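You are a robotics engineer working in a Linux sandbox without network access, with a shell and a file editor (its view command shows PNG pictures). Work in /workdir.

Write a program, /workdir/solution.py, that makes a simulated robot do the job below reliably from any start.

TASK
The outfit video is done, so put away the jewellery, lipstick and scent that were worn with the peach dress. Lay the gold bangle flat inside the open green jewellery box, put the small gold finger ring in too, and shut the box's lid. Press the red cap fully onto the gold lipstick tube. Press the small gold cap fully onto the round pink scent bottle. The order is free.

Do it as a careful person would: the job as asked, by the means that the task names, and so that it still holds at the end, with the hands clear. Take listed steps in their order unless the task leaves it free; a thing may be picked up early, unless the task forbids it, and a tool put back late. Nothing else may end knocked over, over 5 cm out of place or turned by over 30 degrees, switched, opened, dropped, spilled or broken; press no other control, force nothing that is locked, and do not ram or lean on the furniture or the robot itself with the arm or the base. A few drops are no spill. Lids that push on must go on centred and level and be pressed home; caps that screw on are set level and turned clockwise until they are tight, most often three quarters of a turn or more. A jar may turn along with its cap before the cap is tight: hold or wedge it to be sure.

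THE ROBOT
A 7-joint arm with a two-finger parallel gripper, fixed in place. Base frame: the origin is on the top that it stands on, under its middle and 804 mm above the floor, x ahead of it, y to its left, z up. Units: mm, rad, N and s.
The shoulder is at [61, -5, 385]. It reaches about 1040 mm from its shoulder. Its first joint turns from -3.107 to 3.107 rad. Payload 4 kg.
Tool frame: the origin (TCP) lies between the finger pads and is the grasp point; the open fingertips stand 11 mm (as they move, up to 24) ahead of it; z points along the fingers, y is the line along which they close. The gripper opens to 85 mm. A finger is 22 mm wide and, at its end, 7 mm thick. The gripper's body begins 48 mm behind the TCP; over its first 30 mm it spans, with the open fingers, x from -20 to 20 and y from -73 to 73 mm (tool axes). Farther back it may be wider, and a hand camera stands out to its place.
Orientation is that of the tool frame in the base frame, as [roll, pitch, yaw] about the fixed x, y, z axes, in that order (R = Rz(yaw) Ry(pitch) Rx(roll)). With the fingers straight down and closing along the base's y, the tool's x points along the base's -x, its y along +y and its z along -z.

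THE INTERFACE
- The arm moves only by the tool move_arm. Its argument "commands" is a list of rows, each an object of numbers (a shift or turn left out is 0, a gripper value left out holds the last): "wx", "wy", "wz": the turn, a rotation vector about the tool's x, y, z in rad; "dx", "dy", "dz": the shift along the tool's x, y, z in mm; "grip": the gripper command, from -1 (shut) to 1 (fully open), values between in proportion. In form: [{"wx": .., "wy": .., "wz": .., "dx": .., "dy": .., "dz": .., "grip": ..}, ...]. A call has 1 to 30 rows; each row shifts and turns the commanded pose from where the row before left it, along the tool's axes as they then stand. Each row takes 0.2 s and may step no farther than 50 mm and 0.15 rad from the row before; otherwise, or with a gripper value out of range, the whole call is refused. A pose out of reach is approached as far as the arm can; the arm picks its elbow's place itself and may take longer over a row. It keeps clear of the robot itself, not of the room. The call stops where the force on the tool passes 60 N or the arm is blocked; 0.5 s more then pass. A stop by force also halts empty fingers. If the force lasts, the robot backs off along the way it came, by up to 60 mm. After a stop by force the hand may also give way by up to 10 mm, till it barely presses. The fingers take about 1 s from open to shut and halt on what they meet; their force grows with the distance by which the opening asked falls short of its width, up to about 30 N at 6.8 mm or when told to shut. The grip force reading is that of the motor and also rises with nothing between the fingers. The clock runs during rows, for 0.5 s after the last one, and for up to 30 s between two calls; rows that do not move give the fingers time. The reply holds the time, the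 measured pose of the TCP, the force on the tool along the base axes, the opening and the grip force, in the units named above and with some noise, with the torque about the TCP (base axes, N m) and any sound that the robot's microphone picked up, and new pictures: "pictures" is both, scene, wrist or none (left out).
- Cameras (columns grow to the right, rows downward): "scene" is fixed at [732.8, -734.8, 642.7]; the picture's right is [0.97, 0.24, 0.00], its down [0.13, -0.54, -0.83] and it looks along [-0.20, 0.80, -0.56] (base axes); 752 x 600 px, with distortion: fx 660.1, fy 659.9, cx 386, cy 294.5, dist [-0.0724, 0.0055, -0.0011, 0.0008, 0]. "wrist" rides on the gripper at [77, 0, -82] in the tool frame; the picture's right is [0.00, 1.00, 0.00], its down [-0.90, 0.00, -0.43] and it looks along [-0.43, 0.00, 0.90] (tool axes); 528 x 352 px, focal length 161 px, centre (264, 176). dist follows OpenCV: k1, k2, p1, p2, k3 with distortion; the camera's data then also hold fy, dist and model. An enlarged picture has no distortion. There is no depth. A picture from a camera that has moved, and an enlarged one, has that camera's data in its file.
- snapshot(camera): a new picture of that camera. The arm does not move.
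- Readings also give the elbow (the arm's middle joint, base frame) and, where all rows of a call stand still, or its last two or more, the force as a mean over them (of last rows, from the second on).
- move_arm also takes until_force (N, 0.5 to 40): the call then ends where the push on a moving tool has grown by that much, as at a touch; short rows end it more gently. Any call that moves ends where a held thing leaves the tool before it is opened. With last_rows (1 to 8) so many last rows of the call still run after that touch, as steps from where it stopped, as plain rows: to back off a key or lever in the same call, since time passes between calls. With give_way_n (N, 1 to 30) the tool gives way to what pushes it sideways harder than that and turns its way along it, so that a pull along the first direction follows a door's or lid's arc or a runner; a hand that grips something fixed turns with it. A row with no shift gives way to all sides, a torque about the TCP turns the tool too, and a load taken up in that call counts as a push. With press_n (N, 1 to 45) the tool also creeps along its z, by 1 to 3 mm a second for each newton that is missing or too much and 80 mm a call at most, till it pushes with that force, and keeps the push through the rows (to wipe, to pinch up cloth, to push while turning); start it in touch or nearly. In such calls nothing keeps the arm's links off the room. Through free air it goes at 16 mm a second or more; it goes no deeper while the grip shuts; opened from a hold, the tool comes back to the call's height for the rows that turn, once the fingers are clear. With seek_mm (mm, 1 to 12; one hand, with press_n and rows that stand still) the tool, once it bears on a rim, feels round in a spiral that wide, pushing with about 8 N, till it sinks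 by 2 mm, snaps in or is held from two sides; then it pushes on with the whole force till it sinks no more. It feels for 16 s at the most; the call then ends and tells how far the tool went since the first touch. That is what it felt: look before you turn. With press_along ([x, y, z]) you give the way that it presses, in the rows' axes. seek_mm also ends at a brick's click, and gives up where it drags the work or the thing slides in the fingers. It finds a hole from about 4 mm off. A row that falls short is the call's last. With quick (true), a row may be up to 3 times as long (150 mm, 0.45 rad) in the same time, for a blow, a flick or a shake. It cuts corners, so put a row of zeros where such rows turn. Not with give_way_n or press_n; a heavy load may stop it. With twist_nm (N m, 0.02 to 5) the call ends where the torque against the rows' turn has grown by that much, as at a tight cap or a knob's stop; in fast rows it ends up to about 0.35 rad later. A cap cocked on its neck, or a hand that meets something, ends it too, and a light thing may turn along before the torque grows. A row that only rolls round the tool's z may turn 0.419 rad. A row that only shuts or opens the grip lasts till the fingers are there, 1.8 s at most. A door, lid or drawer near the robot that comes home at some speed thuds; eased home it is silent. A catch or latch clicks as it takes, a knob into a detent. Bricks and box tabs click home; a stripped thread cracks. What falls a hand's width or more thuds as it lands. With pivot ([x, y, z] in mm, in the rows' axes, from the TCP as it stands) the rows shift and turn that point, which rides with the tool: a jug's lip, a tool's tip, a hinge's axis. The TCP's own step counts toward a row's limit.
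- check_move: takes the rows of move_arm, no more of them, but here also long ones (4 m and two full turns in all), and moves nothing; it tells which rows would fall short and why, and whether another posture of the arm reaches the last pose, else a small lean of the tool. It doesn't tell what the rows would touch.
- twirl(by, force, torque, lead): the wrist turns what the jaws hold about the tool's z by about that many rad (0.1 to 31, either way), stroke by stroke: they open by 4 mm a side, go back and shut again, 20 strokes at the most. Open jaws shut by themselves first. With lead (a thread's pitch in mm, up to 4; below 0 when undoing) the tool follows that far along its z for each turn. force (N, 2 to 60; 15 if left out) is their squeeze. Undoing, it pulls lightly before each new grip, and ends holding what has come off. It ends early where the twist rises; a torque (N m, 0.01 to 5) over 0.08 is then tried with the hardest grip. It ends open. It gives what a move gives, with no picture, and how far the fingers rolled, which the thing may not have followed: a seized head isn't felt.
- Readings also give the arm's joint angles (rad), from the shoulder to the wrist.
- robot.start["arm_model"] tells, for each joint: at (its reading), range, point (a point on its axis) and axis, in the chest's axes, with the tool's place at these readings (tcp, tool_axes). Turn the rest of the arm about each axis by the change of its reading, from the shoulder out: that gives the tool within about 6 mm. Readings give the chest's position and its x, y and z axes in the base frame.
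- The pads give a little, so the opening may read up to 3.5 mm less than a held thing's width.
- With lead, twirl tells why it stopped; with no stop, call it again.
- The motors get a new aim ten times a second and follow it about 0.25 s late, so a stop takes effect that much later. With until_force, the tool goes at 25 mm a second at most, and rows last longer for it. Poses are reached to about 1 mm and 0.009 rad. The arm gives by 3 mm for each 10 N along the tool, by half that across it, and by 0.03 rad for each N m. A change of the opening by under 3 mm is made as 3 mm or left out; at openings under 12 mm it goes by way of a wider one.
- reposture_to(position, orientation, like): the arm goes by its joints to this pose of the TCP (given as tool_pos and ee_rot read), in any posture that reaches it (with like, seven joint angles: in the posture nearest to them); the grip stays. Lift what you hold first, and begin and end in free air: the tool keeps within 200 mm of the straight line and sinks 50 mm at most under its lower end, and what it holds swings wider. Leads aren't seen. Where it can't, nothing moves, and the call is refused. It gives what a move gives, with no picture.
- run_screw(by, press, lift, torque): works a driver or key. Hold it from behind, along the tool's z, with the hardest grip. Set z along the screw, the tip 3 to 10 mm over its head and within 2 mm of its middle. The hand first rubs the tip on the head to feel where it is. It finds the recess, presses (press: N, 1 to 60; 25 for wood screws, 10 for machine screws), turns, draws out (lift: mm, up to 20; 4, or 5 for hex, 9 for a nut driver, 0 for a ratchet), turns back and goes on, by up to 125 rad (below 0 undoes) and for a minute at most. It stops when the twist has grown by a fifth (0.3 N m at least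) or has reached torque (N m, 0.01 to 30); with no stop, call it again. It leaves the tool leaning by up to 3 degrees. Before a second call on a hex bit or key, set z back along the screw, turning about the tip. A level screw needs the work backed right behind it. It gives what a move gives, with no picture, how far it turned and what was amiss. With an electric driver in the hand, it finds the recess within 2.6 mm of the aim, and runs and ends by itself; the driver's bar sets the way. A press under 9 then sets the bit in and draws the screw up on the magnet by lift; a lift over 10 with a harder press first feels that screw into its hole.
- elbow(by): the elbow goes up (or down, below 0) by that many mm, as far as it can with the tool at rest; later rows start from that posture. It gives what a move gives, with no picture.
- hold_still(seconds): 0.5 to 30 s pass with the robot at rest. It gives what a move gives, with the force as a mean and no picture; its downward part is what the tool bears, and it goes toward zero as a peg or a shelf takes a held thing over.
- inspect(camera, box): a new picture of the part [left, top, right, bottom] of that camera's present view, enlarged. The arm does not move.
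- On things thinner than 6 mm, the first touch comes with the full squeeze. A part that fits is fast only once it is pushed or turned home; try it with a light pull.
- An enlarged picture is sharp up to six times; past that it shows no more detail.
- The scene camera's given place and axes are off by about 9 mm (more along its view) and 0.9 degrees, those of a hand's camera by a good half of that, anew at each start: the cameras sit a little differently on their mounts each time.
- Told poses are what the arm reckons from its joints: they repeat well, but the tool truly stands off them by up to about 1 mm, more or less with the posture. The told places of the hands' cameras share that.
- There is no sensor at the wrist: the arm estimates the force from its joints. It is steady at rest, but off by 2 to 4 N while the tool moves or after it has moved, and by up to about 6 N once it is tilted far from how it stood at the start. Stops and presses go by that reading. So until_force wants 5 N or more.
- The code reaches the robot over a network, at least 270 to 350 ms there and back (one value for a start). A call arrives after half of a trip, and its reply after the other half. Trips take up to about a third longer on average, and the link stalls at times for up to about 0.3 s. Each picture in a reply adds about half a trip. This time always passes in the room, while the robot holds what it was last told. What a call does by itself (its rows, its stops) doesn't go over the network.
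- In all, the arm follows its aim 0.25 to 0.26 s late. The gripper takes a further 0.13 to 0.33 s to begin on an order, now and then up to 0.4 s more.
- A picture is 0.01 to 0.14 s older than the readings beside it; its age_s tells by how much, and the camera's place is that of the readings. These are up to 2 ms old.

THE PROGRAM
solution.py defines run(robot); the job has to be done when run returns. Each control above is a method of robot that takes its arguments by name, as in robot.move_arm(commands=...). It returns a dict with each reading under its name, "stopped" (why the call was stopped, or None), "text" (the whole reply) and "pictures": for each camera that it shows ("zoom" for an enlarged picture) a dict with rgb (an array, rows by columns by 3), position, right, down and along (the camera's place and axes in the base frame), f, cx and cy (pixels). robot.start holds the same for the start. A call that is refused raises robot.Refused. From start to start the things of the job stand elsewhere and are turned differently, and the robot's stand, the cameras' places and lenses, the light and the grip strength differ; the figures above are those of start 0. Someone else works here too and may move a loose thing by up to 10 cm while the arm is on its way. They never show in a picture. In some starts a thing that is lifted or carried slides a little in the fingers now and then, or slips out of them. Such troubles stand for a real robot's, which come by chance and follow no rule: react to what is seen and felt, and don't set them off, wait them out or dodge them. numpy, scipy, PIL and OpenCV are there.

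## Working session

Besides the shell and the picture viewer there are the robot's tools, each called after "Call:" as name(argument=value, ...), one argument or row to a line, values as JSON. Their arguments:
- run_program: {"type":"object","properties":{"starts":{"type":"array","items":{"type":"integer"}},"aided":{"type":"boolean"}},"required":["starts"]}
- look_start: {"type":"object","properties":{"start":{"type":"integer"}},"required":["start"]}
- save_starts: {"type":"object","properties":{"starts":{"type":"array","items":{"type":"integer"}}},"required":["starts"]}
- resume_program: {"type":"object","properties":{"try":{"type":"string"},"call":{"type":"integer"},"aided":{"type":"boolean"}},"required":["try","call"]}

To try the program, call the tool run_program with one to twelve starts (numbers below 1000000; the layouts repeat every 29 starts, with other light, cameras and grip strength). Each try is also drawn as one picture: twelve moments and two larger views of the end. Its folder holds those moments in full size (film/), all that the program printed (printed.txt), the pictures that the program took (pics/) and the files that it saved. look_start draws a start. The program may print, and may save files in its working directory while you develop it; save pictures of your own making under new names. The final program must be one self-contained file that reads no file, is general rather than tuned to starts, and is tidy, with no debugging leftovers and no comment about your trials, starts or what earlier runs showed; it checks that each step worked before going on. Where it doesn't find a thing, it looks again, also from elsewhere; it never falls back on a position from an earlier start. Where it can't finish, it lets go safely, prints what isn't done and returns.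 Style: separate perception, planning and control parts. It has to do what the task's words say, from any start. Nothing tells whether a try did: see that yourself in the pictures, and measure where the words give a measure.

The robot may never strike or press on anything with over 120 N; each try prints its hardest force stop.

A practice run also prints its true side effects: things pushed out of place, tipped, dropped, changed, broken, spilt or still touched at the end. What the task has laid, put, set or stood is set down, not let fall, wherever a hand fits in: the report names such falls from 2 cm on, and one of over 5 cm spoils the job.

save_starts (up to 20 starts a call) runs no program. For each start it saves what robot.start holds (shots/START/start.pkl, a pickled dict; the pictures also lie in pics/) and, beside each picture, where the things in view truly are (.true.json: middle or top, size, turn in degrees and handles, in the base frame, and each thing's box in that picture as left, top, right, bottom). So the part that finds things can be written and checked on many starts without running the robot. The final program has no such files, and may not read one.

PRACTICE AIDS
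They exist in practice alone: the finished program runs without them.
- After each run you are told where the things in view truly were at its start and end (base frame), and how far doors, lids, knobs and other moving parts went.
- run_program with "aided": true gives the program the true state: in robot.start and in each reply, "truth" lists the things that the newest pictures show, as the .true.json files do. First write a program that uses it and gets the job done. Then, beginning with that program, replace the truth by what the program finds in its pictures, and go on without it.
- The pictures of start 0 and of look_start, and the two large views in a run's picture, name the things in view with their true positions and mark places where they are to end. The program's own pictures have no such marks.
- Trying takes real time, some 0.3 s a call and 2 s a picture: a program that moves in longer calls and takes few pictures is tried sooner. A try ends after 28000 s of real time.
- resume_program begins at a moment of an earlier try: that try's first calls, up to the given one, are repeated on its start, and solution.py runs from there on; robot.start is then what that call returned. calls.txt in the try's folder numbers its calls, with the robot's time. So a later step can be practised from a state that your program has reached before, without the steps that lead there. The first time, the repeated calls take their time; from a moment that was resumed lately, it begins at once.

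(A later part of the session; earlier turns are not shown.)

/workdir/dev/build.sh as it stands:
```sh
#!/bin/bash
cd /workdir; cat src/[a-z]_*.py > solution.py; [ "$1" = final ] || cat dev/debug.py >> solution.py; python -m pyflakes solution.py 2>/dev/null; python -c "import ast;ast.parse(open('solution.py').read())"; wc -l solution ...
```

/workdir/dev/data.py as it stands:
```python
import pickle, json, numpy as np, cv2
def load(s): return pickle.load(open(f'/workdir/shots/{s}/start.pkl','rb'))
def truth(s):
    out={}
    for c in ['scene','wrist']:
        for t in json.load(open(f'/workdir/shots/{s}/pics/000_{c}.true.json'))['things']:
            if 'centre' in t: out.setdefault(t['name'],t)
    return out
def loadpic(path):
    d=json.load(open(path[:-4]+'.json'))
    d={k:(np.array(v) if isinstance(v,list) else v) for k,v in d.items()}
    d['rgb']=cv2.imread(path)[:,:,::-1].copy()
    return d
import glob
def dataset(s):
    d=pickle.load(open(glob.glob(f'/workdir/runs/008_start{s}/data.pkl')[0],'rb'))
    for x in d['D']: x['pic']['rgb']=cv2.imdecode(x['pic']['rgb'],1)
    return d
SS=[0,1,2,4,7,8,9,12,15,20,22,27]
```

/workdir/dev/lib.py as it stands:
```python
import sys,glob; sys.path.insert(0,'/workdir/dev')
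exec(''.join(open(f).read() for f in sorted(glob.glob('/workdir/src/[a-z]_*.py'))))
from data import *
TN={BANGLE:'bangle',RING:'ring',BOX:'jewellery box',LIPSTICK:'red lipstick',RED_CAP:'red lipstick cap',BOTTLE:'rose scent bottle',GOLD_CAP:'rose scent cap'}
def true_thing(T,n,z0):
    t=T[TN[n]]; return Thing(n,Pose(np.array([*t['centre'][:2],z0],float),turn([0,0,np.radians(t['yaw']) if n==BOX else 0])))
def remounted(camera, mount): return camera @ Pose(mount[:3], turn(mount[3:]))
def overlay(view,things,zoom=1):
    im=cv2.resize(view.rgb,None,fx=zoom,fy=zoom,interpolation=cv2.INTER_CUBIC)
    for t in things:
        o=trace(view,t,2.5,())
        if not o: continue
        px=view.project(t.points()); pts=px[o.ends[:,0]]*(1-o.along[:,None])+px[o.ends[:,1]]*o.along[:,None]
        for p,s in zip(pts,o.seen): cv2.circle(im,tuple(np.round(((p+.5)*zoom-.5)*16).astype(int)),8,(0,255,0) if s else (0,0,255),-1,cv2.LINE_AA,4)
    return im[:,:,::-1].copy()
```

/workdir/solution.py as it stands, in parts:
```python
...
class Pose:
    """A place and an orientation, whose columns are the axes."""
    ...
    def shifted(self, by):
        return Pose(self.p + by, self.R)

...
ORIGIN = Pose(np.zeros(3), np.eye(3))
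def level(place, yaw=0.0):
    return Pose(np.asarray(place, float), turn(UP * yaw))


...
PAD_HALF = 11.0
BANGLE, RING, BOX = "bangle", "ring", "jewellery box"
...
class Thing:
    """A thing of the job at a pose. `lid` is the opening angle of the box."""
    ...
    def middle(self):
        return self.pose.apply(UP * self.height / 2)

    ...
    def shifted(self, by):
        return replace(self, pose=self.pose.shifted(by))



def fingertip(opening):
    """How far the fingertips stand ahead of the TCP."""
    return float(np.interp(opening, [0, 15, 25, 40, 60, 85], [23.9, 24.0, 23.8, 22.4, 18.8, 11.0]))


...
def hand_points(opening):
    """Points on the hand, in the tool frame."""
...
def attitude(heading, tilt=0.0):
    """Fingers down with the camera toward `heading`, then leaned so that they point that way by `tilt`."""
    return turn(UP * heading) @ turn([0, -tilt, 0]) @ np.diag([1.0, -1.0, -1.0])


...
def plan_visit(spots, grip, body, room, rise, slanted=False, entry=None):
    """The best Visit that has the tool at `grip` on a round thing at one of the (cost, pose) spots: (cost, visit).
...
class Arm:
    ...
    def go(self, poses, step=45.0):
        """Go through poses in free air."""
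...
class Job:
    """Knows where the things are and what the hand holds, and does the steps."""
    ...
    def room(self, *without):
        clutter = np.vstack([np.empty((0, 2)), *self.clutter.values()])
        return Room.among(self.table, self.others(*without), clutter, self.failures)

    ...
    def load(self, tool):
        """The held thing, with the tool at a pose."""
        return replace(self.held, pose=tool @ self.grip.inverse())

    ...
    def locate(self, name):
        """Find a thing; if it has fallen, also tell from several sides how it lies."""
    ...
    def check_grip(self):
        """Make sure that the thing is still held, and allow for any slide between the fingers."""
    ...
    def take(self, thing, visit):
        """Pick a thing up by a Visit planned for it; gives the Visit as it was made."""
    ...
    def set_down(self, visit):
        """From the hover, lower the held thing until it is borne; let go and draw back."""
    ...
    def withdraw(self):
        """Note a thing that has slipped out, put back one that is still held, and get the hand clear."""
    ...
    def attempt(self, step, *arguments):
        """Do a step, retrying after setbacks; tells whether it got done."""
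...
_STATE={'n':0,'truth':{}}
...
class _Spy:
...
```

```bash
cd /workdir && grep -n -E "^>|^<|TRUTH|plan |REL" runs/017_start15/log.txt | cut -c1-170 | sed -n 20,140p; ls runs | tail
```

```text
84:> take #61 cpu 17
86:> measure bangle #62 cpu 17
91:> check_unmoved #67 cpu 18
97:   #73 REL bangle [-0.1  31.74 21.32] believed [ 0.3  31.2  21.16] tilt 1 
101:> check_unmoved #75 cpu 26
105:> set_down #78 cpu 26
111:> measure bangle #83 cpu 26
115:> stow ring #87 cpu 26
116:> locate ring #87 cpu 26
117:> search ring #87 cpu 26
121:> bring ring jewellery box #90 cpu 26
122:> locate jewellery box #90 cpu 26
123:> search jewellery box #90 cpu 26
127:   plan plan_transfer [615.42 -69.21  25.41] twist -0.81 tilt 16 span 618 
128:   plan plan_transfer [673.73  43.3   29.22] twist 1.31 tilt 16 span 634 
129:> measure jewellery box #93 cpu 27
133:   plan plan_transfer [615.42 -69.21  25.41] twist -0.81 tilt 16 span 618 
134:   plan plan_transfer [673.73  43.3   32.08] twist 1.32 tilt 16 span 634 
135:> take #97 cpu 28
137:> measure ring #98 cpu 28
138:< measure SETBACK there is no clear way for the hand
139:< take SETBACK there is no clear way for the hand
140:< bring SETBACK there is no clear way for the hand
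141:< stow SETBACK there is no clear way for the hand
142:> stow ring #98 cpu 28
143:> locate ring #98 cpu 28
144:> search ring #98 cpu 28
148:> bring ring jewellery box #101 cpu 28
149:> locate jewellery box #101 cpu 28
150:> search jewellery box #101 cpu 28
154:   plan plan_transfer [615.42 -69.48  25.47] twist -0.81 tilt 16 span 618 
155:   plan plan_transfer [673.73  43.3   29.24] twist 1.31 tilt 16 span 634 
156:> measure jewellery box #104 cpu 30
160:   plan plan_transfer [615.42 -69.48  25.47] twist -0.81 tilt 16 span 618 
161:   plan plan_transfer [673.73  43.3   32.23] twist 1.32 tilt 16 span 633 
162:> take #108 cpu 30
164:> measure ring #109 cpu 30
170:> check_unmoved #115 cpu 30
176:< take SETBACK the fingers did not close on the ring
177:< bring SETBACK the fingers did not close on the ring
178:< stow SETBACK the fingers did not close on the ring
180:> stow ring #121 cpu 31
181:> locate ring #121 cpu 31
182:> search ring #121 cpu 31
186:> bring ring jewellery box #124 cpu 31
187:> locate jewellery box #124 cpu 31
188:> search jewellery box #124 cpu 31
192:   plan plan_transfer [614.74 -70.88  25.4 ] twist -0.81 tilt 16 span 618 
193:   plan plan_transfer [673.73  43.3   28.99] twist 1.31 tilt 16 span 634 
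194:> measure jewellery box #127 cpu 32
198:   plan plan_transfer [614.74 -70.88  25.4 ] twist -0.81 tilt 16 span 618 
199:   plan plan_transfer [673.73  43.3   32.  ] twist 1.32 tilt 16 span 633 
200:> take #131 cpu 33
202:> measure ring #132 cpu 33
209:> check_unmoved #139 cpu 33
212:   #142 TRUTH ring [616.0, -70.0, 2.0] (#141) -> [619.0, -68.0, 2.0] tilt 0
216:< take SETBACK the fingers did not close on the ring
217:< bring SETBACK the fingers did not close on the ring
218:< stow SETBACK the fingers did not close on the ring
220:> stow ring #145 cpu 33
221:> locate ring #145 cpu 33
222:> search ring #145 cpu 33
226:> bring ring jewellery box #148 cpu 33
227:> locate jewellery box #148 cpu 33
228:> search jewellery box #148 cpu 33
232:   plan plan_transfer [620.62 -67.66  25.42] twist -0.82 tilt 16 span 623 
233:   plan plan_transfer [673.73  43.3   28.86] twist 1.31 tilt 16 span 634 
234:> measure jewellery box #151 cpu 35
238:   plan plan_transfer [620.62 -67.66  25.42] twist -0.82 tilt 16 span 623 
239:   plan plan_transfer [673.73  43.3   32.04] twist 1.32 tilt 16 span 633 
240:> take #155 cpu 35
242:> measure ring #156 cpu 35
247:< take SETBACK there is no clear way for the hand
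248:< bring SETBACK there is no clear way for the hand
249:< stow SETBACK there is no clear way for the hand
250:> stow ring #161 cpu 36
251:> locate ring #161 cpu 36
252:> search ring #161 cpu 36
256:> bring ring jewellery box #164 cpu 36
257:> locate jewellery box #164 cpu 36
258:> search jewellery box #164 cpu 36
262:   plan plan_transfer [620.6  -67.72  25.34] twist -0.82 tilt 16 span 623 
263:   plan plan_transfer [673.73  43.3   28.9 ] twist 1.31 tilt 16 span 634 
264:> measure jewellery box #167 cpu 37
268:   plan plan_transfer [613.56 -69.62  25.44] twist 0.54 tilt 32 span 422 
269:   plan plan_transfer [672.14  51.47  31.88] twist -2.18 tilt 32 span 700 
270:> take #171 cpu 37
272:> measure ring #172 cpu 37
277:> check_unmoved #177 cpu 38
280:   #180 TRUTH ring [621.0, -67.0, 2.0] (#179) -> [625.0, -69.0, 2.0] tilt 0
285:< take SETBACK the fingers did not close on the ring
286:< bring SETBACK the fingers did not close on the ring
287:< stow SETBACK the fingers did not close on the ring
291:> stow ring #186 cpu 38
292:> locate ring #186 cpu 38
293:> search ring #186 cpu 38
297:> bring ring jewellery box #189 cpu 38
298:> locate jewellery box #189 cpu 38
299:> search jewellery box #189 cpu 38
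303:   plan plan_transfer [616.59 -69.59  25.49] twist 0.54 tilt 32 span 425 
304:   plan plan_transfer [672.19  51.48  29.24] twist -2.19 tilt 32 span 701 
305:> measure jewellery box #192 cpu 39
309:   plan plan_transfer [616.59 -69.59  25.49] twist 0.54 tilt 32 span 425 
310:   plan plan_transfer [672.18  51.48  32.29] twist -2.19 tilt 32 span 700 
311:> take #196 cpu 40
313:> measure ring #197 cpu 40
318:> check_unmoved #202 cpu 40
321:   #205 TRUTH ring [624.0, -67.0, 2.0] (#204) -> [631.0, -67.0, 2.0] tilt 0
325:< take SETBACK the fingers did not close on the ring
326:< bring SETBACK the fingers did not close on the ring
327:< stow SETBACK the fingers did not close on the ring
331:> stow ring #210 cpu 40
332:> locate ring #210 cpu 40
333:> search ring #210 cpu 40
337:> bring ring jewellery box #213 cpu 40
338:> locate jewellery box #213 cpu 40
339:> search jewellery box #213 cpu 40
343:< bring SETBACK the hand cannot take the ring as it lies
344:< stow SETBACK the hand cannot take the ring as it lies
345:> stow ring #216 cpu 41
346:> locate ring #216 cpu 41
012_start28
013_start28
014_start28
015_start28
016_start14
016_start20
016_start5
017_start15
017_start20
017_start5
```

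```bash
cd /workdir && sed -n 162,180p runs/017_start15/log.txt | cut -c1-250; sed -n 205,216p runs/017_start15/log.txt | cut -c1-250; ls runs/017_start15 | head -100 | tr '\n' ' '; cat dev/plan1.py; cat dev/lay.py
```

```text
> take #108 cpu 30
   #109 t 225.5 rows 1 g=-0.11  [702.1, 74.8, 235.9] [-3.138, 0.281, 1.522] f [-1.0, -0.8, 0.7] w 38.3 q [ 0.2  1.  -0.3  0.8  0.5  1.5  1.1]  
> measure ring #109 cpu 30
   #110 t 232.6 rows 30   [664.5, -44.8, 224.4] [-3.136, 0.328, 0.332] f [0.3, -0.5, 1.4] w 38.3 q [-0.   1.2 -0.1  0.5  0.2  1.8  0.3]  
   #111 t 238.4 rows 25   [646.1, -84.7, 131.4] [-3.136, 0.353, -1.696] f [-0.2, 0.9, 1.7] w 38.3 q [-0.3  1.  -0.   1.2 -0.4  1.  -1.2]  
   #113 t 240.8 rows 5   [575.9, -75.6, 131.1] [-3.14, 0.344, -1.691] f [2.0, -0.3, 1.7] w 38.3 q [-0.4  0.9 -0.1  1.5 -0.4  0.8 -1.1]  
   #114 fit ring 2 sup 0.99 [615.97 -69.34   0.18] moved [-0.23 -0.26  0.83] rot [0. 0. 0.]  ERR [-0.03 -0.34  0.08] tilt 0
   #115 t 244.6 rows 12   [619.2, -73.4, 43.9] [3.14, 0.279, -1.051] f [1.2, -1.0, 2.1] w 38.3 q [-0.3  1.2 -0.1  1.1 -0.1  1.  -0.7]  
> check_unmoved #115 cpu 30
   #116 fit ring 1 sup 0.99 [615.68 -69.27  -0.08] moved [-0.29  0.07 -0.26] rot [0. 0. 0.]  ERR [-0.32 -0.27 -0.18] tilt 0
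   #117 t 246.9 rows 5  F [615.7, -69.8, 24.8] [3.141, 0.278, -1.051] f [-0.7, -1.1, 5.8] w 38.9 q [-0.3  1.2 -0.1  1.2 -0.1  1.  -0.7]  
   #118 t 249.0 rows 1 g=-1.00  [618.1, -70.7, 29.1] [-3.138, 0.279, -1.044] f [1.0, 0.0, 3.0] w 0.0 q [-0.3  1.2 -0.1  1.1 -0.1  1.  -0.7]  stopped in row 1: the held thing left the tool; the commanded pose is now the measured one
   #119 t 250.8 rows 1 g=-0.11  [618.3, -71.2, 28.6] [-3.138, 0.279, -1.044] f [0.2, 0.7, 0.2] w 38.1 q [-0.3  1.2 -0.1  1.1 -0.1  1.  -0.7]  
   #120 t 251.8 rows 1   [618.6, -73.7, 44.3] [-3.136, 0.279, -1.044] f [2.0, 1.0, 1.0] w 38.1 q [-0.3  1.2 -0.1  1.1 -0.1  1.  -0.7]  
< take SETBACK the fingers did not close on the ring
< bring SETBACK the fingers did not close on the ring
< stow SETBACK the fingers did not close on the ring
   #121 t 253.4 rows 4   [618.6, -73.1, 104.5] [-3.138, 0.279, -1.044] f [0.2, 1.1, 1.2] w 38.1 q [-0.3  1.1 -0.1  1.2 -0.1  1.1 -0.7]  
> stow ring #121 cpu 31
   #136 t 289.9 rows 5   [575.5, -76.9, 131.4] [3.141, 0.353, -1.696] f [2.1, 1.0, 1.1] w 38.1 q [-0.5  0.9 -0.2  1.5 -0.3  0.8 -1.2]  
   #137 fit ring 2 sup 0.99 [615.43 -70.58  -0.39] moved [-0.09 -0.1   0.34] rot [0. 0. 0.]  ERR [-0.57 -0.58 -0.49] tilt 0
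   #138 t 293.7 rows 12   [619.3, -74.9, 44.3] [3.138, 0.274, -1.052] f [0.6, -2.0, 2.1] w 38.1 q [-0.3  1.2 -0.2  1.1  0.   1.  -0.8]  
   #139 t 294.9 rows 1   [617.6, -75.8, 43.3] [-3.137, 0.277, -1.042] f [1.8, 0.8, 1.7] w 38.1 q [-0.4  1.2 -0.2  1.1  0.   1.  -0.8]  
> check_unmoved #139 cpu 33
   #140 fit ring 1 sup 0.97 [614.81 -70.27  -0.3 ] moved [-0.61  0.31  0.09] rot [0. 0. 0.]  ERR [-1.19 -0.27 -0.4 ] tilt 0
   #141 t 297.6 rows 5  F [615.3, -71.0, 24.7] [-3.14, 0.283, -1.049] f [0.4, 0.3, 4.4] w 38.1 q [-0.3  1.2 -0.2  1.1  0.   1.  -0.8]  stopped in row 5: the force on the tool changed by as much as was asked; the commanded pose now lies on the row's l
   #142 TRUTH ring [616.0, -70.0, 2.0] (#141) -> [619.0, -68.0, 2.0] tilt 0
   #142 t 299.8 rows 1 g=-1.00  [616.6, -72.9, 29.6] [-3.14, 0.277, -1.051] f [-0.4, 0.9, 2.4] w 0.0 q [-0.3  1.2 -0.2  1.1  0.   1.  -0.8]  stopped in row 1: the held thing left the tool; the commanded pose is now the measured one
   #143 t 301.4 rows 1 g=-0.11  [616.6, -72.9, 29.5] [-3.14, 0.279, -1.051] f [1.8, 0.0, 1.3] w 38.1 q [-0.3  1.2 -0.2  1.1  0.   1.  -0.8]  
   #144 t 302.4 rows 1   [618.4, -75.3, 44.2] [-3.14, 0.277, -1.051] f [1.7, 1.2, 0.7] w 38.1 q [-0.3  1.2 -0.2  1.1  0.   1.  -0.8]  
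< take SETBACK the fingers did not close on the ring
calls.txt film film.png log.txt o010_jewellerybox.jpg o013_scentbottle.jpg o016_lipstick.jpg o019_redcap.jpg o022_bangle.jpg o025_goldcap.jpg o028_ring.jpg o030_ring.jpg o032_ring.jpg o034_ring.jpg o036_ring.jpg o038_ring.jpg o040_ring.jpg o042_ring.jpg o044_ring.jpg o046_ring.jpg o048_ring.jpg o051_ring.jpg o054_bangle.jpg o057_jewellerybox.jpg o061_jewellerybox.jpg o066_bangle.jpg o068_bangle.jpg o072_bangle.jpg o076_jewellerybox.jpg o077_bangle.jpg o087_bangle.jpg o090_ring.jpg o093_jewellerybox.jpg o097_jewellerybox.jpg o101_ring.jpg o104_jewellerybox.jpg o108_jewellerybox.jpg o114_ring.jpg o116_ring.jpg o124_ring.jpg o127_jewellerybox.jpg o131_jewellerybox.jpg o137_ring.jpg o140_ring.jpg o148_ring.jpg o151_jewellerybox.jpg o155_jewellerybox.jpg o161_ring.jpg o164_ring.jpg o167_jewellerybox.jpg o171_jewellerybox.jpg o176_ring.jpg o178_ring.jpg o189_ring.jpg o192_jewellerybox.jpg o196_jewellerybox.jpg o201_ring.jpg o203_ring.jpg o213_ring.jpg o216_jewellerybox.jpg o219_ring.jpg o222_jewellerybox.jpg o225_ring.jpg o228_jewellerybox.jpg o231_ring.jpg o234_jewellerybox.jpg o237_redcap.jpg o240_lipstick.jpg o244_lipstick.jpg o249_redcap.jpg o252_redcap.jpg o256_redcap.jpg o259_lipstick.jpg o260_redcap.jpg o262_redcap.jpg o292_redcap.jpg o295_goldcap.jpg o298_scentbottle.jpg o302_scentbottle.jpg o307_goldcap.jpg o309_goldcap.jpg o314_goldcap.jpg o317_scentbottle.jpg o318_goldcap.jpg o320_goldcap.jpg o345_goldcap.jpg pics printed.txt solution.py from lay import *
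import time
seat=Pose(np.array([77,0,-81.5]),np.array([[0,1,0],[-.9027,0,-.4301],[-.4301,0,.9027]]).T)
eye=View(np.zeros((352,528,3),np.uint8),seat,161,(264,176))
for s in eval(sys.argv[1]):
    T,z0=fullT(s); th={n:true_thing(T,n,z0) for n in TN if TN[n] in T}; t0=time.time(); o=[]
    oth=lambda *x:[t for n,t in th.items() if n not in x]
    d=lambda v:'%4.1f/%2d'%(twist_of(v.pose),np.degrees(np.arccos(min(1,-v.pose.R[2,2]))))
    for n in (BANGLE,RING,BOX,RED_CAP,GOLD_CAP):
        if n not in th: continue
        try:
            if n==BOX: th[BOX]=replace(th[BOX],lid=0); continue
            base=SOCKETS[n].base if n in SOCKETS else BOX
            spots=floor_spots(th[BOX],th[BANGLE] if n==RING else None) if base==BOX else [(0,th[base].pose.shifted(UP*SOCKETS[n].home))]
            r1=Room.among(z0,oth(n)); r2=Room.among(z0,oth(n,*(HOOPS if base==BOX else [base]))); v=plan_transfer(th[n],r1,spots,r2)[0]
            grip=th[n].pose.inverse()@v.pose; c,w=plan_placing(n,grip,th[n].middle,spots,r2); body=carried_body(n,grip)
            scr=hand_screens(round(HOLDS[n].width))+Thing(n,grip.inverse()).screens(); pts=th[base].landmark()
            shown=lambda p: shown_share(eye,scr,p.local(pts))
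            off=gate_offsets(w.hover,body,th[BOX]) if base==BOX else [45*bearing(a) for a in SPINS[::3]]
            route=lambda p:plan_route(v.hover,twist_of(v.hover),p,body,Room.among(z0,oth(n)),th[BOX] if n in HOOPS else None)
            gate=plan_lookout(w.hover,off,v.hover,lambda p:3*max(0,0.7-shown(p))+route(p)[0],body,r2)
            rt=route(gate)[1]; ps=np.array([(p@grip.inverse()).p for p in [v.hover]+rt])
            o.append('len %3d top %3d out %3d shown %.1f'%(np.linalg.norm(np.diff(ps,axis=0),axis=1).sum(),ps[:,2].max(),outside(th[BOX],ps).min(),shown(gate)))
            if len(sys.argv)>2:
                q=lambda p:tuple(np.round([450-p[1]*.7,720-p[0]*.7]).astype(int).tolist())
                if n==BANGLE:
                    im=np.full((760,800,3),255,np.uint8); cv2.putText(im,str(s),(10,40),0,1.2,(0,0,0),2)
                    for t in th.values():
                        for _,pp in t.parts(): cv2.polylines(im,[cv2.convexHull(np.array([q(p) for p in pp]))],True,(0,0,0))
                    cv2.circle(im,q(SHOULDER),int(200*.7),(200,200,200)); cv2.circle(im,q(SHOULDER),int(720*.7),(200,200,200))
                c={BANGLE:(255,0,0),RING:(0,0,255)}.get(n,(0,160,0)); cv2.polylines(im,[np.array([q(p) for p in ps])],False,c,2)
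                for p in [v.hover]+rt[::3]: cv2.line(im,q(p.p),q(p.p+p.R[:,0]*30),c,1)
                cv2.imwrite('/tmp/r%02d.png'%s,im)
            th[n]=Thing(n,w.pose@grip.inverse())
            if base!=BOX: o[-1]+=' push '+d(plan_pushing(th[n],r2))
        except Setback as e: o.append(n+' FAIL '+str(e))
    print('%2d'%s,' | '.join(o),'%.0fs'%(time.time()-t0))
from lib import *
def fullT(s):
    T=truth(s); z0=T['jewellery box']['foot_top_z'][0]
    loc={'polish tin':(0,0),'red lipstick cap':(-99,382),'rose scent cap':(431,-63)}
    ref=[n for n in loc if n in T]
    if not ref: return T,z0
    ref=ref[0]
    for n,h in [('red lipstick cap',20),('rose scent cap',11)]:
        if n not in T:
            d=Rotation.from_euler('z',T[ref]['yaw']-135,degrees=True).apply([*(np.array(loc[n])-loc[ref]),0])
            T[n]=dict(centre=[T[ref]['centre'][0]+d[0],T[ref]['centre'][1]+d[1],z0+h])
    return T,z0
if __name__=='__main__':
  for s in range(29):
    T,z0=fullT(s); o=[]
    for n in TN:
        if TN[n] not in T: o.append(n[:4]+' ?'); continue
        c=T[TN[n]]['centre']; az=np.degrees(np.arctan2(c[1],c[0]-60))
        o.append('%s %3d@%4d'%(n[:5],np.hypot(c[0]-60,c[1]),az)+(' y%4d'%((T[TN[n]]['yaw']-az+180)%360-180) if n==BOX else ''))
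    print('%2d'%s,int(z0),'|'.join(o))
```

View /workdir/shots/15/pics/000_scene.png

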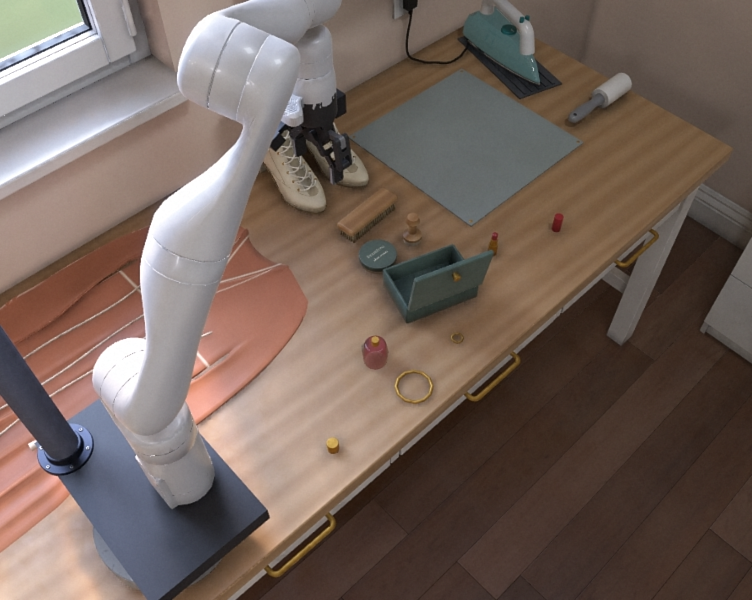

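```bash
cd /workdir && cat dev/exp_head.py dev/exp_drop.py; cat dev/lib.py; cat dev/edit.py
```

```text
def _resumed(robot):
    np.set_printoptions(precision=2,suppress=True)
    r=robot.snapshot(camera='wrist'); s=robot.snapshot(camera='scene'); st=dict(robot.start); st.update(r); st['pictures']={'wrist':r['pictures']['wrist'],'scene':s['pictures']['scene']}
    class R:
        start=st; Refused=robot.Refused
        def __getattr__(s,k): return getattr(robot,k)
    return R()
import pickle
def run(robot):
    rb=_resumed(robot); job=Job(rb); arm=job.arm
    name='rose scent cap' if arm.pose.p[0]>500 else 'red lipstick cap'
    p=arm.pose; d=bearing(azimuth(p.p)+(-1.57 if name[1]=='e' else 3.0))
    arm.go([Pose(p.p+UP*40,turn(p.R[:,1]*(0.25 if name[1]=='e' else 0.1))@p.R)]); p=arm.pose; arm.go([p])
    rows=[dict(zip(('dx','dy','dz'),map(float,p.R.T@d*25))) for i in range(3)]; rows[0]['grip']=0.0
    arm.reading=rb.move_arm(commands=rows); arm.reading=rb.hold_still(seconds=3)
    r=rb.snapshot(camera='wrist'); r2=rb.snapshot(camera='scene')
    t=[t for t in r['truth']+r2['truth'] if t['name']==name]; print(t); c=np.array(t[0]['centre'])
    arm.grip(35); data=[]
    for spin in (0,1.3,2.6,-1.3,-2.6):
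      for tilt in (-0.35,0.3,0.7) if spin==0 else (-0.35,):
        R=attitude(azimuth(c)+spin,tilt); ray=R@turn([0,-0.2,0])@UP; pose=Pose(c-230*ray-R@job.cameras.seat.p,R)
        try: job.travel(pose)
        except Setback as e: print(spin,e); continue
        v=job.cameras.close_up(arm.pose,c,35); cv2.imwrite('v%d.jpg'%len(data),v.rgb[:,:,::-1]); data.append((v.rgb,v.pose.p,v.pose.R,v.f,v.centre))
    pickle.dump((t,data),open('drop.pkl','wb'))
import sys,glob; sys.path.insert(0,'/workdir/dev')
exec(''.join(open(f).read() for f in sorted(glob.glob('/workdir/src/[a-z]_*.py'))))
from data import *
TN={BANGLE:'bangle',RING:'ring',BOX:'jewellery box',LIPSTICK:'red lipstick',RED_CAP:'red lipstick cap',BOTTLE:'rose scent bottle',GOLD_CAP:'rose scent cap'}
def true_thing(T,n,z0):
    t=T[TN[n]]; return Thing(n,Pose(np.array([*t['centre'][:2],z0],float),turn([0,0,np.radians(t['yaw']) if n==BOX else 0])))
def remounted(camera, mount): return camera @ Pose(mount[:3], turn(mount[3:]))
def overlay(view,things,zoom=1):
    im=cv2.resize(view.rgb,None,fx=zoom,fy=zoom,interpolation=cv2.INTER_CUBIC)
    for t in things:
        o=trace(view,t,2.5,())
        if not o: continue
        px=view.project(t.points()); pts=px[o.ends[:,0]]*(1-o.along[:,None])+px[o.ends[:,1]]*o.along[:,None]
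        for p,s in zip(pts,o.seen): cv2.circle(im,tuple(np.round(((p+.5)*zoom-.5)*16).astype(int)),8,(0,255,0) if s else (0,0,255),-1,cv2.LINE_AA,4)
    return im[:,:,::-1].copy()
def sub(path, old, new):
    s=open(path).read(); assert s.count(old)==1,(path,s.count(old),old[:70]); open(path,'w').write(s.replace(old,new))
def cut(path, start, end, new=''):
    s=open(path).read(); assert s.count(start)==1,(path,s.count(start),start); a=s.index(start); b=s.index(end,a+1) if end else len(s); open(path,'w').write(s[:a]+new+s[b:])
B,V,C,P,F,J=['src/%s.py'%n for n in ('b_shapes','c_vision','d_cameras','e_planning','f_control','g_job')]
```

```bash
cd /workdir && cat > dev/exp_tilt.py <<'EOF'

def run(robot):
    try: _exp(_Spy(robot))
    except Exception: print(_tb.format_exc()[-900:])
def _exp(robot):
    job=Job(robot); _STATE['job']=job; job.attempt(job.get_bearings); arm=job.arm
    for deg,ahead,dz in [(12,1.5,0),(16,1.5,0),(16,0,0),(16,2.5,0),(24,1,0),(24,0,0),(32,0,0),(32,-1,0),(8,4,0),(8,2,0),(12,3,0),(16,1.5,0)]:
        try:
            job.withdraw(); ring=job.locate(RING); job.fallen.pop(RING,None)
            tilt=np.radians(deg); R=attitude(0,tilt); corner=np.array([-PAD_HALF,0,fingertip(24.4)])
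            grip=Pose(np.array([-ahead,0,0.2])-R@corner,R)
            ring=Thing(RING,level([*ring.middle[:2],job.table])); job.things[RING]=ring
            c,v=plan_visit([(0,ring.pose)],grip,hand_points(38),job.room(RING),19,slanted=True)
            v=job.take(ring,v); w0=arm.opening
            arm.go([v.hover.shifted(-30*v.hover.R[:,2])]); arm.go([v.hover]); w1=arm.opening
            job.check_grip()
            print(deg,ahead,'held',w0,w1,job.load(ORIGIN).middle, _STATE['truth']['ring'][0].get('tilt'))
            job.set_down(v); job.fallen.pop(RING,None)
        except Setback as e: print(deg,ahead,'SETBACK',e); job.withdraw(); job.fallen.pop(RING,None)
EOF
dev/build.sh; cat dev/exp_tilt.py >> solution.py; cp solution.py /tmp/exp.py
```

```text
1896 solution.py
```

Call:
run_program(
  starts=[12],
  aided=true,
)

```text
start 12: the program ran to its end; ended at 522 s after 308 calls; force stops 0; side effects: none; picture: runs/018_start12/film.png
truly, at the start (base frame, mm): bangle middle [672.0, 397.0, 3.0], turned -96.0 degrees; jewellery box top [371.0, 370.0, 6.0], turned -35.0 degrees; ring middle [648.0, 216.0, 2.0], turned -66.0 degrees; jewellery box middle [371.0, 370.0, 25.0], turned -35.0 degrees; jewellery box lid middle [428.0, 330.0, 109.0], turned to 100.0 degrees (shut 0.0, open 100.0); red lipstick middle [189.0, 213.0, 32.0], turned 59.0 degrees; rose scent bottle middle [920.0, 421.0, 35.0], turned -178.0 degrees; red lipstick cap middle [70.0, 320.0, 20.0], turned 180.0 degrees
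truly, at the end (base frame, mm): bangle middle [672.0, 397.0, 3.0], turned -96.0 degrees; jewellery box top [371.0, 370.0, 6.0], turned -35.0 degrees; ring middle [646.0, 243.0, 2.0], turned -104.0 degrees; jewellery box middle [371.0, 370.0, 25.0], turned -35.0 degrees; jewellery box lid middle [428.0, 330.0, 109.0], turned to 100.0 degrees (shut 0.0, open 100.0); red lipstick middle [189.0, 213.0, 32.0], turned 59.0 degrees; rose scent bottle middle [920.0, 421.0, 35.0], turned -178.0 degrees; rose scent cap middle [760.0, 380.0, 11.0], turned 180.0 degrees; polish lid middle [410.0, 120.0, 15.0], turned 180.0 degrees; second bench drawer middle [893.0, 242.0, -127.0], slid to 0.0 (shut 0.0, open 340.0); third bench drawer middle [388.0, 242.0, -127.0], slid to -0.0 (shut 0.0, open 340.0); polish dauber middle [320.0, 130.0, 37.0], turned 180.0 degrees; shoe brush middle [350.0, 25.0, 20.0], turned -175.0 degrees; right yoke tassel cord middle [961.0, 25.0, 5.0]; right neck tassel cord middle [985.0, -46.0, 5.0]
truly, parts that move: jewellery box lid turns from 0 (shut) to 100 (open) degrees: 100 at the start, 100 to 100 on the way, 100 at the end; second bench drawer slides from 0 (shut) to 340 (open) mm: 0 at the start, 0 to 0 on the way, 0 at the end; third bench drawer slides from 0 (shut) to 340 (open) mm: -0 at the start, -0 to -0 on the way, -0 at the end
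12 1.5 SETBACK the arm stopped in row 1: the held thing left the tool; the commanded pose is now the measured one
16 1.5 SETBACK the arm stopped in row 1: the held thing left the tool; the commanded pose is now the measured one
16 0 held 22.4 22.4 [-9.77 -0.73 21.91] 2
16 2.5 held 22.4 22.4 [-7.56 -0.74 23.42] 0
24 1 SETBACK the fingers did not close on the ring
24 0 SETBACK the fingers did not close on the ring
32 0 held 22.4 22.4 [-10.01  -0.8   24.05] 1
32 -1 held 22.4 22.4 [-10.4   -0.98  22.14] 0
8 4 held 22.0 22.0 [-6.73 -0.88 22.45] 0
8 4 SETBACK the ring slipped out
8 2 SETBACK the arm stopped in row 1: the held thing left the tool; the commanded pose is now the measured one
12 3 held 22.0 22.0 [-7.96 -0.89 22.79] 2
16 1.5 held 22.0 22.0 [-8.18 -0.93 22.99] 0
```

```bash
cd /workdir && awk '/> take/{f=1} f' runs/018_start12/log.txt | grep -v -E "detect|> search|> measure|> check_un|> locate|interpret" | grep -E "rows [0-9]+ +F|g=|REL|SETB|TRUTH|left the tool|fit ring 2" | sed -e 's/q \[[^]]*\]//' | cut -c1-175
```

```text
   #54 t 105.9 rows 1 g=-0.11  [631.5, 211.3, 240.8] [3.134, -0.005, 0.348] f [0.0, 0.8, 1.2] w 38.4   
   #58 fit ring 2 sup 1.00 [647.24 215.67   0.21] moved [-0.04 -0.09  0.18] rot [0. 0. 0.]  ERR [-0.76 -0.33  0.11] tilt 0
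   #61 t 118.8 rows 5  F [648.0, 219.5, 24.4] [3.14, -0.211, 1.566] f [-0.7, -0.2, 6.3] w 38.8   
   #62 t 120.9 rows 1 g=-1.00  [648.5, 219.7, 25.7] [3.14, -0.208, 1.566] f [-1.7, -0.2, 9.0] w 24.8   
   #65 REL ring [-12.41 -13.07  36.92] believed [-7.91 -0.87 22.28] tilt 0 
   #65 t 123.3 rows 1   [646.0, 220.6, 40.7] [3.14, -0.207, 1.574] f [0.8, 2.5, 2.2] w 0.0   stopped in row 1: the held thing left the tool; the commanded pose is now the meas
< take SETBACK the arm stopped in row 1: the held thing left the tool; the commanded pose is now the measured one
   #70 t 132.7 rows 1 g=-0.11  [629.7, 213.3, 240.5] [-3.142, 0.0, 0.356] f [0.2, 0.6, 2.0] w 38.0   
   #74 fit ring 2 sup 0.98 [632.47 216.45   1.07] moved [-0.24 -0.21  1.05] rot [0. 0. 0.]  ERR [-0.53  0.45  0.97] tilt 0
   #77 t 145.3 rows 5  F [635.4, 215.6, 24.9] [-3.14, -0.281, -0.522] f [1.6, 0.7, 3.2] w 38.0   
   #78 t 147.4 rows 1 g=-1.00  [635.3, 215.8, 26.6] [-3.138, -0.283, -0.522] f [-0.1, 0.2, 9.4] w 22.4   
   #81 REL ring [-12.72 -15.55  38.61] believed [-8.04 -1.01 22.34] tilt 0 
   #81 t 149.8 rows 1   [633.8, 214.6, 42.6] [-3.141, -0.274, -0.522] f [0.1, 0.3, 2.4] w 0.0   stopped in row 1: the held thing left the tool; the commanded pose is now the m
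< take SETBACK the arm stopped in row 1: the held thing left the tool; the commanded pose is now the measured one
   #86 t 158.9 rows 1 g=-0.11  [617.9, 212.1, 240.4] [3.14, 0.002, 0.36] f [-0.2, 1.1, 1.5] w 38.0   
   #90 fit ring 2 sup 1.00 [639.62 228.64   0.39] moved [ 0.14 -0.11  0.37] rot [0. 0. 0.]  ERR [-0.38 -0.36  0.29] tilt 0
   #94 t 173.1 rows 5  F [638.9, 232.3, 24.8] [3.141, -0.277, 1.834] f [-1.5, -0.9, 6.5] w 38.0   
   #95 TRUTH ring [640.0, 229.0, 2.0] (#94) -> [641.0, 226.0, 2.0] tilt 1
   #95 t 175.0 rows 1 g=-1.00  [639.7, 232.8, 26.0] [3.14, -0.281, 1.834] f [-1.2, -1.7, 8.7] w 22.4   
   #98 REL ring [-13.08  -0.17  20.58] believed [-9.77 -0.73 21.91] tilt 1 
   #103 t 183.8 rows 7  F [638.9, 232.9, 26.1] [3.138, -0.279, 1.838] f [0.8, 1.0, 1.8] w 22.4   stopped in row 7: the force on the tool changed by as much as was asked; the c
   #105 t 186.3 rows 1 g=-0.25  [639.0, 233.0, 27.1] [3.138, -0.279, 1.838] f [1.1, 0.6, 1.1] w 32.0   
   #113 t 201.8 rows 1 g=-0.11  [623.4, 225.3, 242.3] [3.14, -0.002, 0.38] f [0.4, 0.6, 1.5] w 38.0   
   #117 fit ring 2 sup 0.98 [639.71 225.71  -0.44] moved [-0.05 -0.05 -0.46] rot [0. 0. 0.]  ERR [-1.29 -0.29 -0.54] tilt 0
   #121 t 216.2 rows 5  F [639.1, 227.3, 24.6] [-3.14, -0.278, 1.833] f [-0.6, -0.3, 6.4] w 38.0   
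   #122 t 218.3 rows 1 g=-1.00  [640.3, 227.2, 26.2] [-3.142, -0.276, 1.833] f [-1.0, -1.4, 8.4] w 22.4   
   #125 REL ring [-7.89 -0.37 22.81] believed [-7.56 -0.74 23.42] tilt 0 
   #130 t 227.0 rows 7  F [639.9, 227.4, 26.2] [3.142, -0.278, 1.833] f [0.5, -0.1, 0.7] w 22.4   stopped in row 7: the force on the tool changed by as much as was asked; the 
   #132 t 229.6 rows 1 g=-0.25  [639.3, 227.2, 27.1] [3.142, -0.278, 1.833] f [0.4, 0.4, 0.7] w 32.0   
   #140 t 245.0 rows 1 g=-0.11  [622.8, 220.5, 240.1] [3.141, -0.001, 0.375] f [0.7, 0.5, 1.7] w 38.0   
   #144 fit ring 2 sup 0.99 [639.25 225.91  -0.01] moved [-0.02 -0.   -0.03] rot [0. 0. 0.]  ERR [ 0.25 -0.09 -0.11] tilt 0
   #147 t 258.9 rows 5  F [639.5, 226.9, 25.3] [3.14, -0.417, -0.785] f [-0.7, 0.6, 2.5] w 38.0   stopped in row 5: the force on the tool changed by as much as was asked; the 
   #148 t 260.3 rows 1 g=-1.00  [639.4, 226.6, 26.6] [3.14, -0.417, -0.785] f [0.2, 1.6, 5.2] w 0.0   stopped in row 1: the held thing left the tool; the commanded pose is now
   #149 t 262.0 rows 1 g=-0.11  [639.3, 226.5, 26.3] [3.14, -0.417, -0.784] f [0.1, 0.1, 1.0] w 38.0   
< take SETBACK the fingers did not close on the ring
   #157 t 277.6 rows 1 g=-0.11  [623.4, 221.7, 239.9] [3.14, 0.0, 0.373] f [0.0, 1.0, 1.2] w 38.0   
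   #161 fit ring 2 sup 0.99 [639.09 226.98   0.11] moved [-0.06 -0.14  0.09] rot [0. 0. 0.]  ERR [ 0.09 -0.02  0.01] tilt 0
   #165 t 291.9 rows 5  F [638.8, 226.5, 25.5] [-3.142, -0.419, -0.79] f [-1.5, -1.4, 5.4] w 38.0   
   #166 TRUTH ring [639.0, 227.0, 2.0] (#165) -> [648.0, 234.0, 2.0] tilt 1
   #166 t 293.9 rows 1 g=-1.00  [640.8, 229.2, 29.8] [-3.134, -0.419, -0.792] f [-1.8, 0.6, 12.5] w 0.0   
   #167 TRUTH ring [648.0, 234.0, 2.0] (#166) -> [652.0, 239.0, 2.0] tilt 0
   #167 t 296.3 rows 1 g=-0.11  [640.6, 229.2, 29.5] [-3.135, -0.417, -0.79] f [-0.5, -0.5, 2.4] w 38.0   
< take SETBACK the fingers did not close on the ring
   #176 t 313.2 rows 1 g=-0.11  [623.2, 222.3, 240.5] [3.138, 0.0, 0.377] f [-0.8, 0.7, 2.6] w 38.0   
   #180 fit ring 2 sup 0.99 [651.49 239.48  -1.55] moved [-0.31  0.47 -1.57] rot [0. 0. 0.]  ERR [-0.51  0.48 -1.65] tilt 0
   #183 t 327.3 rows 5  F [651.5, 235.7, 24.9] [-3.141, -0.56, 1.571] f [0.2, -1.2, 2.2] w 38.0   stopped in row 5: the force on the tool changed by as much as was asked; the 
   #184 t 329.4 rows 1 g=-1.00  [651.4, 235.8, 26.1] [3.141, -0.555, 1.571] f [-0.5, -1.1, 3.8] w 22.4   
   #187 REL ring [-9.52  0.03 22.57] believed [-10.01  -0.8   24.05] tilt 1 
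   #192 t 338.1 rows 7  F [651.9, 236.5, 26.1] [3.138, -0.564, 1.571] f [1.0, 0.7, 1.7] w 22.4   stopped in row 6: the force on the tool changed by as much as was asked; the c
   #194 t 340.6 rows 1 g=-0.25  [651.1, 236.5, 26.9] [3.138, -0.564, 1.571] f [0.7, -0.3, 2.4] w 32.0   
   #202 t 357.1 rows 1 g=-0.11  [634.8, 235.5, 240.3] [3.14, -0.004, 0.388] f [1.2, 0.3, 0.6] w 38.0   
   #206 fit ring 2 sup 0.99 [650.29 240.14  -0.36] moved [-0.13  0.01 -0.38] rot [0. 0. 0.]  ERR [-0.71  0.14 -0.46] tilt 0
   #209 t 371.3 rows 5  F [649.9, 237.6, 24.8] [3.138, -0.56, 1.574] f [0.0, -1.6, 6.2] w 38.4   
   #210 t 373.1 rows 1 g=-1.00  [650.2, 238.0, 26.1] [3.14, -0.557, 1.572] f [-2.5, 0.0, 8.8] w 22.4   
   #213 REL ring [-11.1   -0.18  21.71] believed [-10.4   -0.98  22.14] tilt 0 
   #219 t 383.6 rows 7  F [650.7, 237.4, 25.9] [3.14, -0.563, 1.573] f [0.7, -0.2, 2.2] w 22.4   stopped in row 7: the force on the tool changed by as much as was asked; the c
   #221 t 386.2 rows 1 g=-0.25  [650.7, 237.3, 27.1] [3.14, -0.563, 1.573] f [0.6, -0.4, 1.2] w 32.0   
   #229 t 402.3 rows 1 g=-0.11  [634.2, 235.7, 241.3] [-3.138, -0.004, 0.385] f [0.2, 0.8, 2.2] w 38.0   
   #233 fit ring 2 sup 0.99 [650.05 239.81   0.36] moved [0.1  0.01 0.33] rot [0. 0. 0.]  ERR [-0.95 -0.19  0.26] tilt 0
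   #236 t 414.2 rows 5  F [651.2, 243.3, 23.8] [3.141, -0.138, 1.309] f [-0.9, 0.2, 5.5] w 38.0   
   #237 t 416.2 rows 1 g=-1.00  [652.1, 244.0, 25.3] [3.14, -0.14, 1.309] f [-1.2, 0.3, 7.5] w 22.0   
   #240 REL ring [-6.93 -0.48 22.35] believed [-6.73 -0.88 22.45] tilt 0 
   #244 REL ring [-7.65  6.99 31.75] believed [-6.73 -0.88 22.45] tilt 0 SLID
   #244 t 423.4 rows 7  F [651.1, 242.9, 34.5] [-3.141, -0.138, 1.309] f [1.1, 1.5, 1.2] w 10.8   stopped in row 3: the held thing left the tool; the commanded pose is now the
< set_down SETBACK the ring slipped out
   #249 t 432.5 rows 1 g=-0.11  [634.4, 235.0, 240.8] [3.138, 0.003, 0.386] f [-1.1, 0.5, 1.4] w 38.0   
   #253 fit ring 2 sup 1.00 [656.03 238.36   0.91] moved [ 0.21 -0.1   0.88] rot [0. 0. 0.]  ERR [-0.97  0.36  0.81] tilt 0
   #256 t 444.4 rows 5  F [659.4, 243.9, 24.1] [3.134, -0.14, 1.042] f [-0.5, 1.1, 4.7] w 38.0   
   #257 t 446.1 rows 1 g=-1.00  [658.9, 244.3, 26.0] [3.138, -0.14, 1.042] f [-1.8, 0.4, 7.9] w 22.0   
   #258 TRUTH ring [656.0, 239.0, 2.0] (#257) -> [651.0, 242.0, 5.0] tilt 16
   #260 REL ring [-9.87 -9.07 37.59] believed [-10.15  -2.66  26.34] tilt 0 
   #260 t 448.6 rows 1   [658.1, 242.5, 40.6] [3.14, -0.138, 1.049] f [-0.5, 1.5, 2.6] w 0.0   stopped in row 1: the held thing left the tool; the commanded pose is now the me
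< take SETBACK the arm stopped in row 1: the held thing left the tool; the commanded pose is now the measured one
   #265 t 456.7 rows 1 g=-0.11  [636.9, 234.4, 240.5] [-3.142, 0.0, 0.386] f [0.0, 0.9, 2.5] w 38.0   
   #269 fit ring 2 sup 0.99 [646.83 242.56  -0.14] moved [-0.06 -0.17 -0.16] rot [0. 0. 0.]  ERR [-1.17 -0.44 -0.24] tilt 0
   #273 t 470.6 rows 5  F [647.7, 245.2, 24.5] [3.14, -0.203, 1.311] f [-1.6, -0.9, 6.0] w 38.0   
   #274 t 472.6 rows 1 g=-1.00  [648.0, 246.5, 25.7] [-3.142, -0.203, 1.309] f [-2.3, 1.1, 7.9] w 22.0   
   #277 REL ring [-8.08 -0.66 22.51] believed [-7.96 -0.89 22.79] tilt 3 
   #281 t 481.5 rows 7  F [648.4, 245.3, 25.8] [3.14, -0.206, 1.307] f [0.6, 0.6, 2.4] w 22.0   stopped in row 7: the force on the tool changed by as much as was asked; the co
   #283 TRUTH ring [647.0, 242.0, 5.0] (#282) -> [647.0, 242.0, 2.0] tilt 0
   #283 t 484.9 rows 1 g=-0.25  [648.1, 244.8, 28.2] [3.14, -0.206, 1.307] f [0.3, 0.3, 0.5] w 32.0   
   #289 t 494.4 rows 1 g=-0.11  [630.6, 236.4, 243.4] [-3.141, -0.003, 0.396] f [0.5, -0.1, 2.6] w 38.0   
   #293 fit ring 2 sup 0.98 [646.11 241.52  -0.14] moved [ 0.03  0.02 -0.16] rot [0. 0. 0.]  ERR [-0.89 -0.48 -0.24] tilt 0
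   #296 t 506.7 rows 5  F [646.9, 243.3, 24.9] [-3.14, -0.28, 1.312] f [0.2, 0.0, 5.0] w 38.0   
   #297 t 508.9 rows 1 g=-1.00  [647.0, 243.7, 26.3] [3.14, -0.28, 1.311] f [0.1, -0.2, 8.1] w 22.0   
   #300 REL ring [-8.25 -0.5  23.12] believed [-8.18 -0.93 22.99] tilt 0 
   #305 t 517.9 rows 7  F [647.6, 244.2, 26.2] [3.142, -0.278, 1.312] f [0.8, -0.6, 2.0] w 22.0   stopped in row 7: the force on the tool changed by as much as was asked; the 
   #307 t 520.5 rows 1 g=-0.25  [647.0, 244.3, 27.2] [-3.141, -0.278, 1.31] f [1.4, -0.3, 1.5] w 31.6   
```

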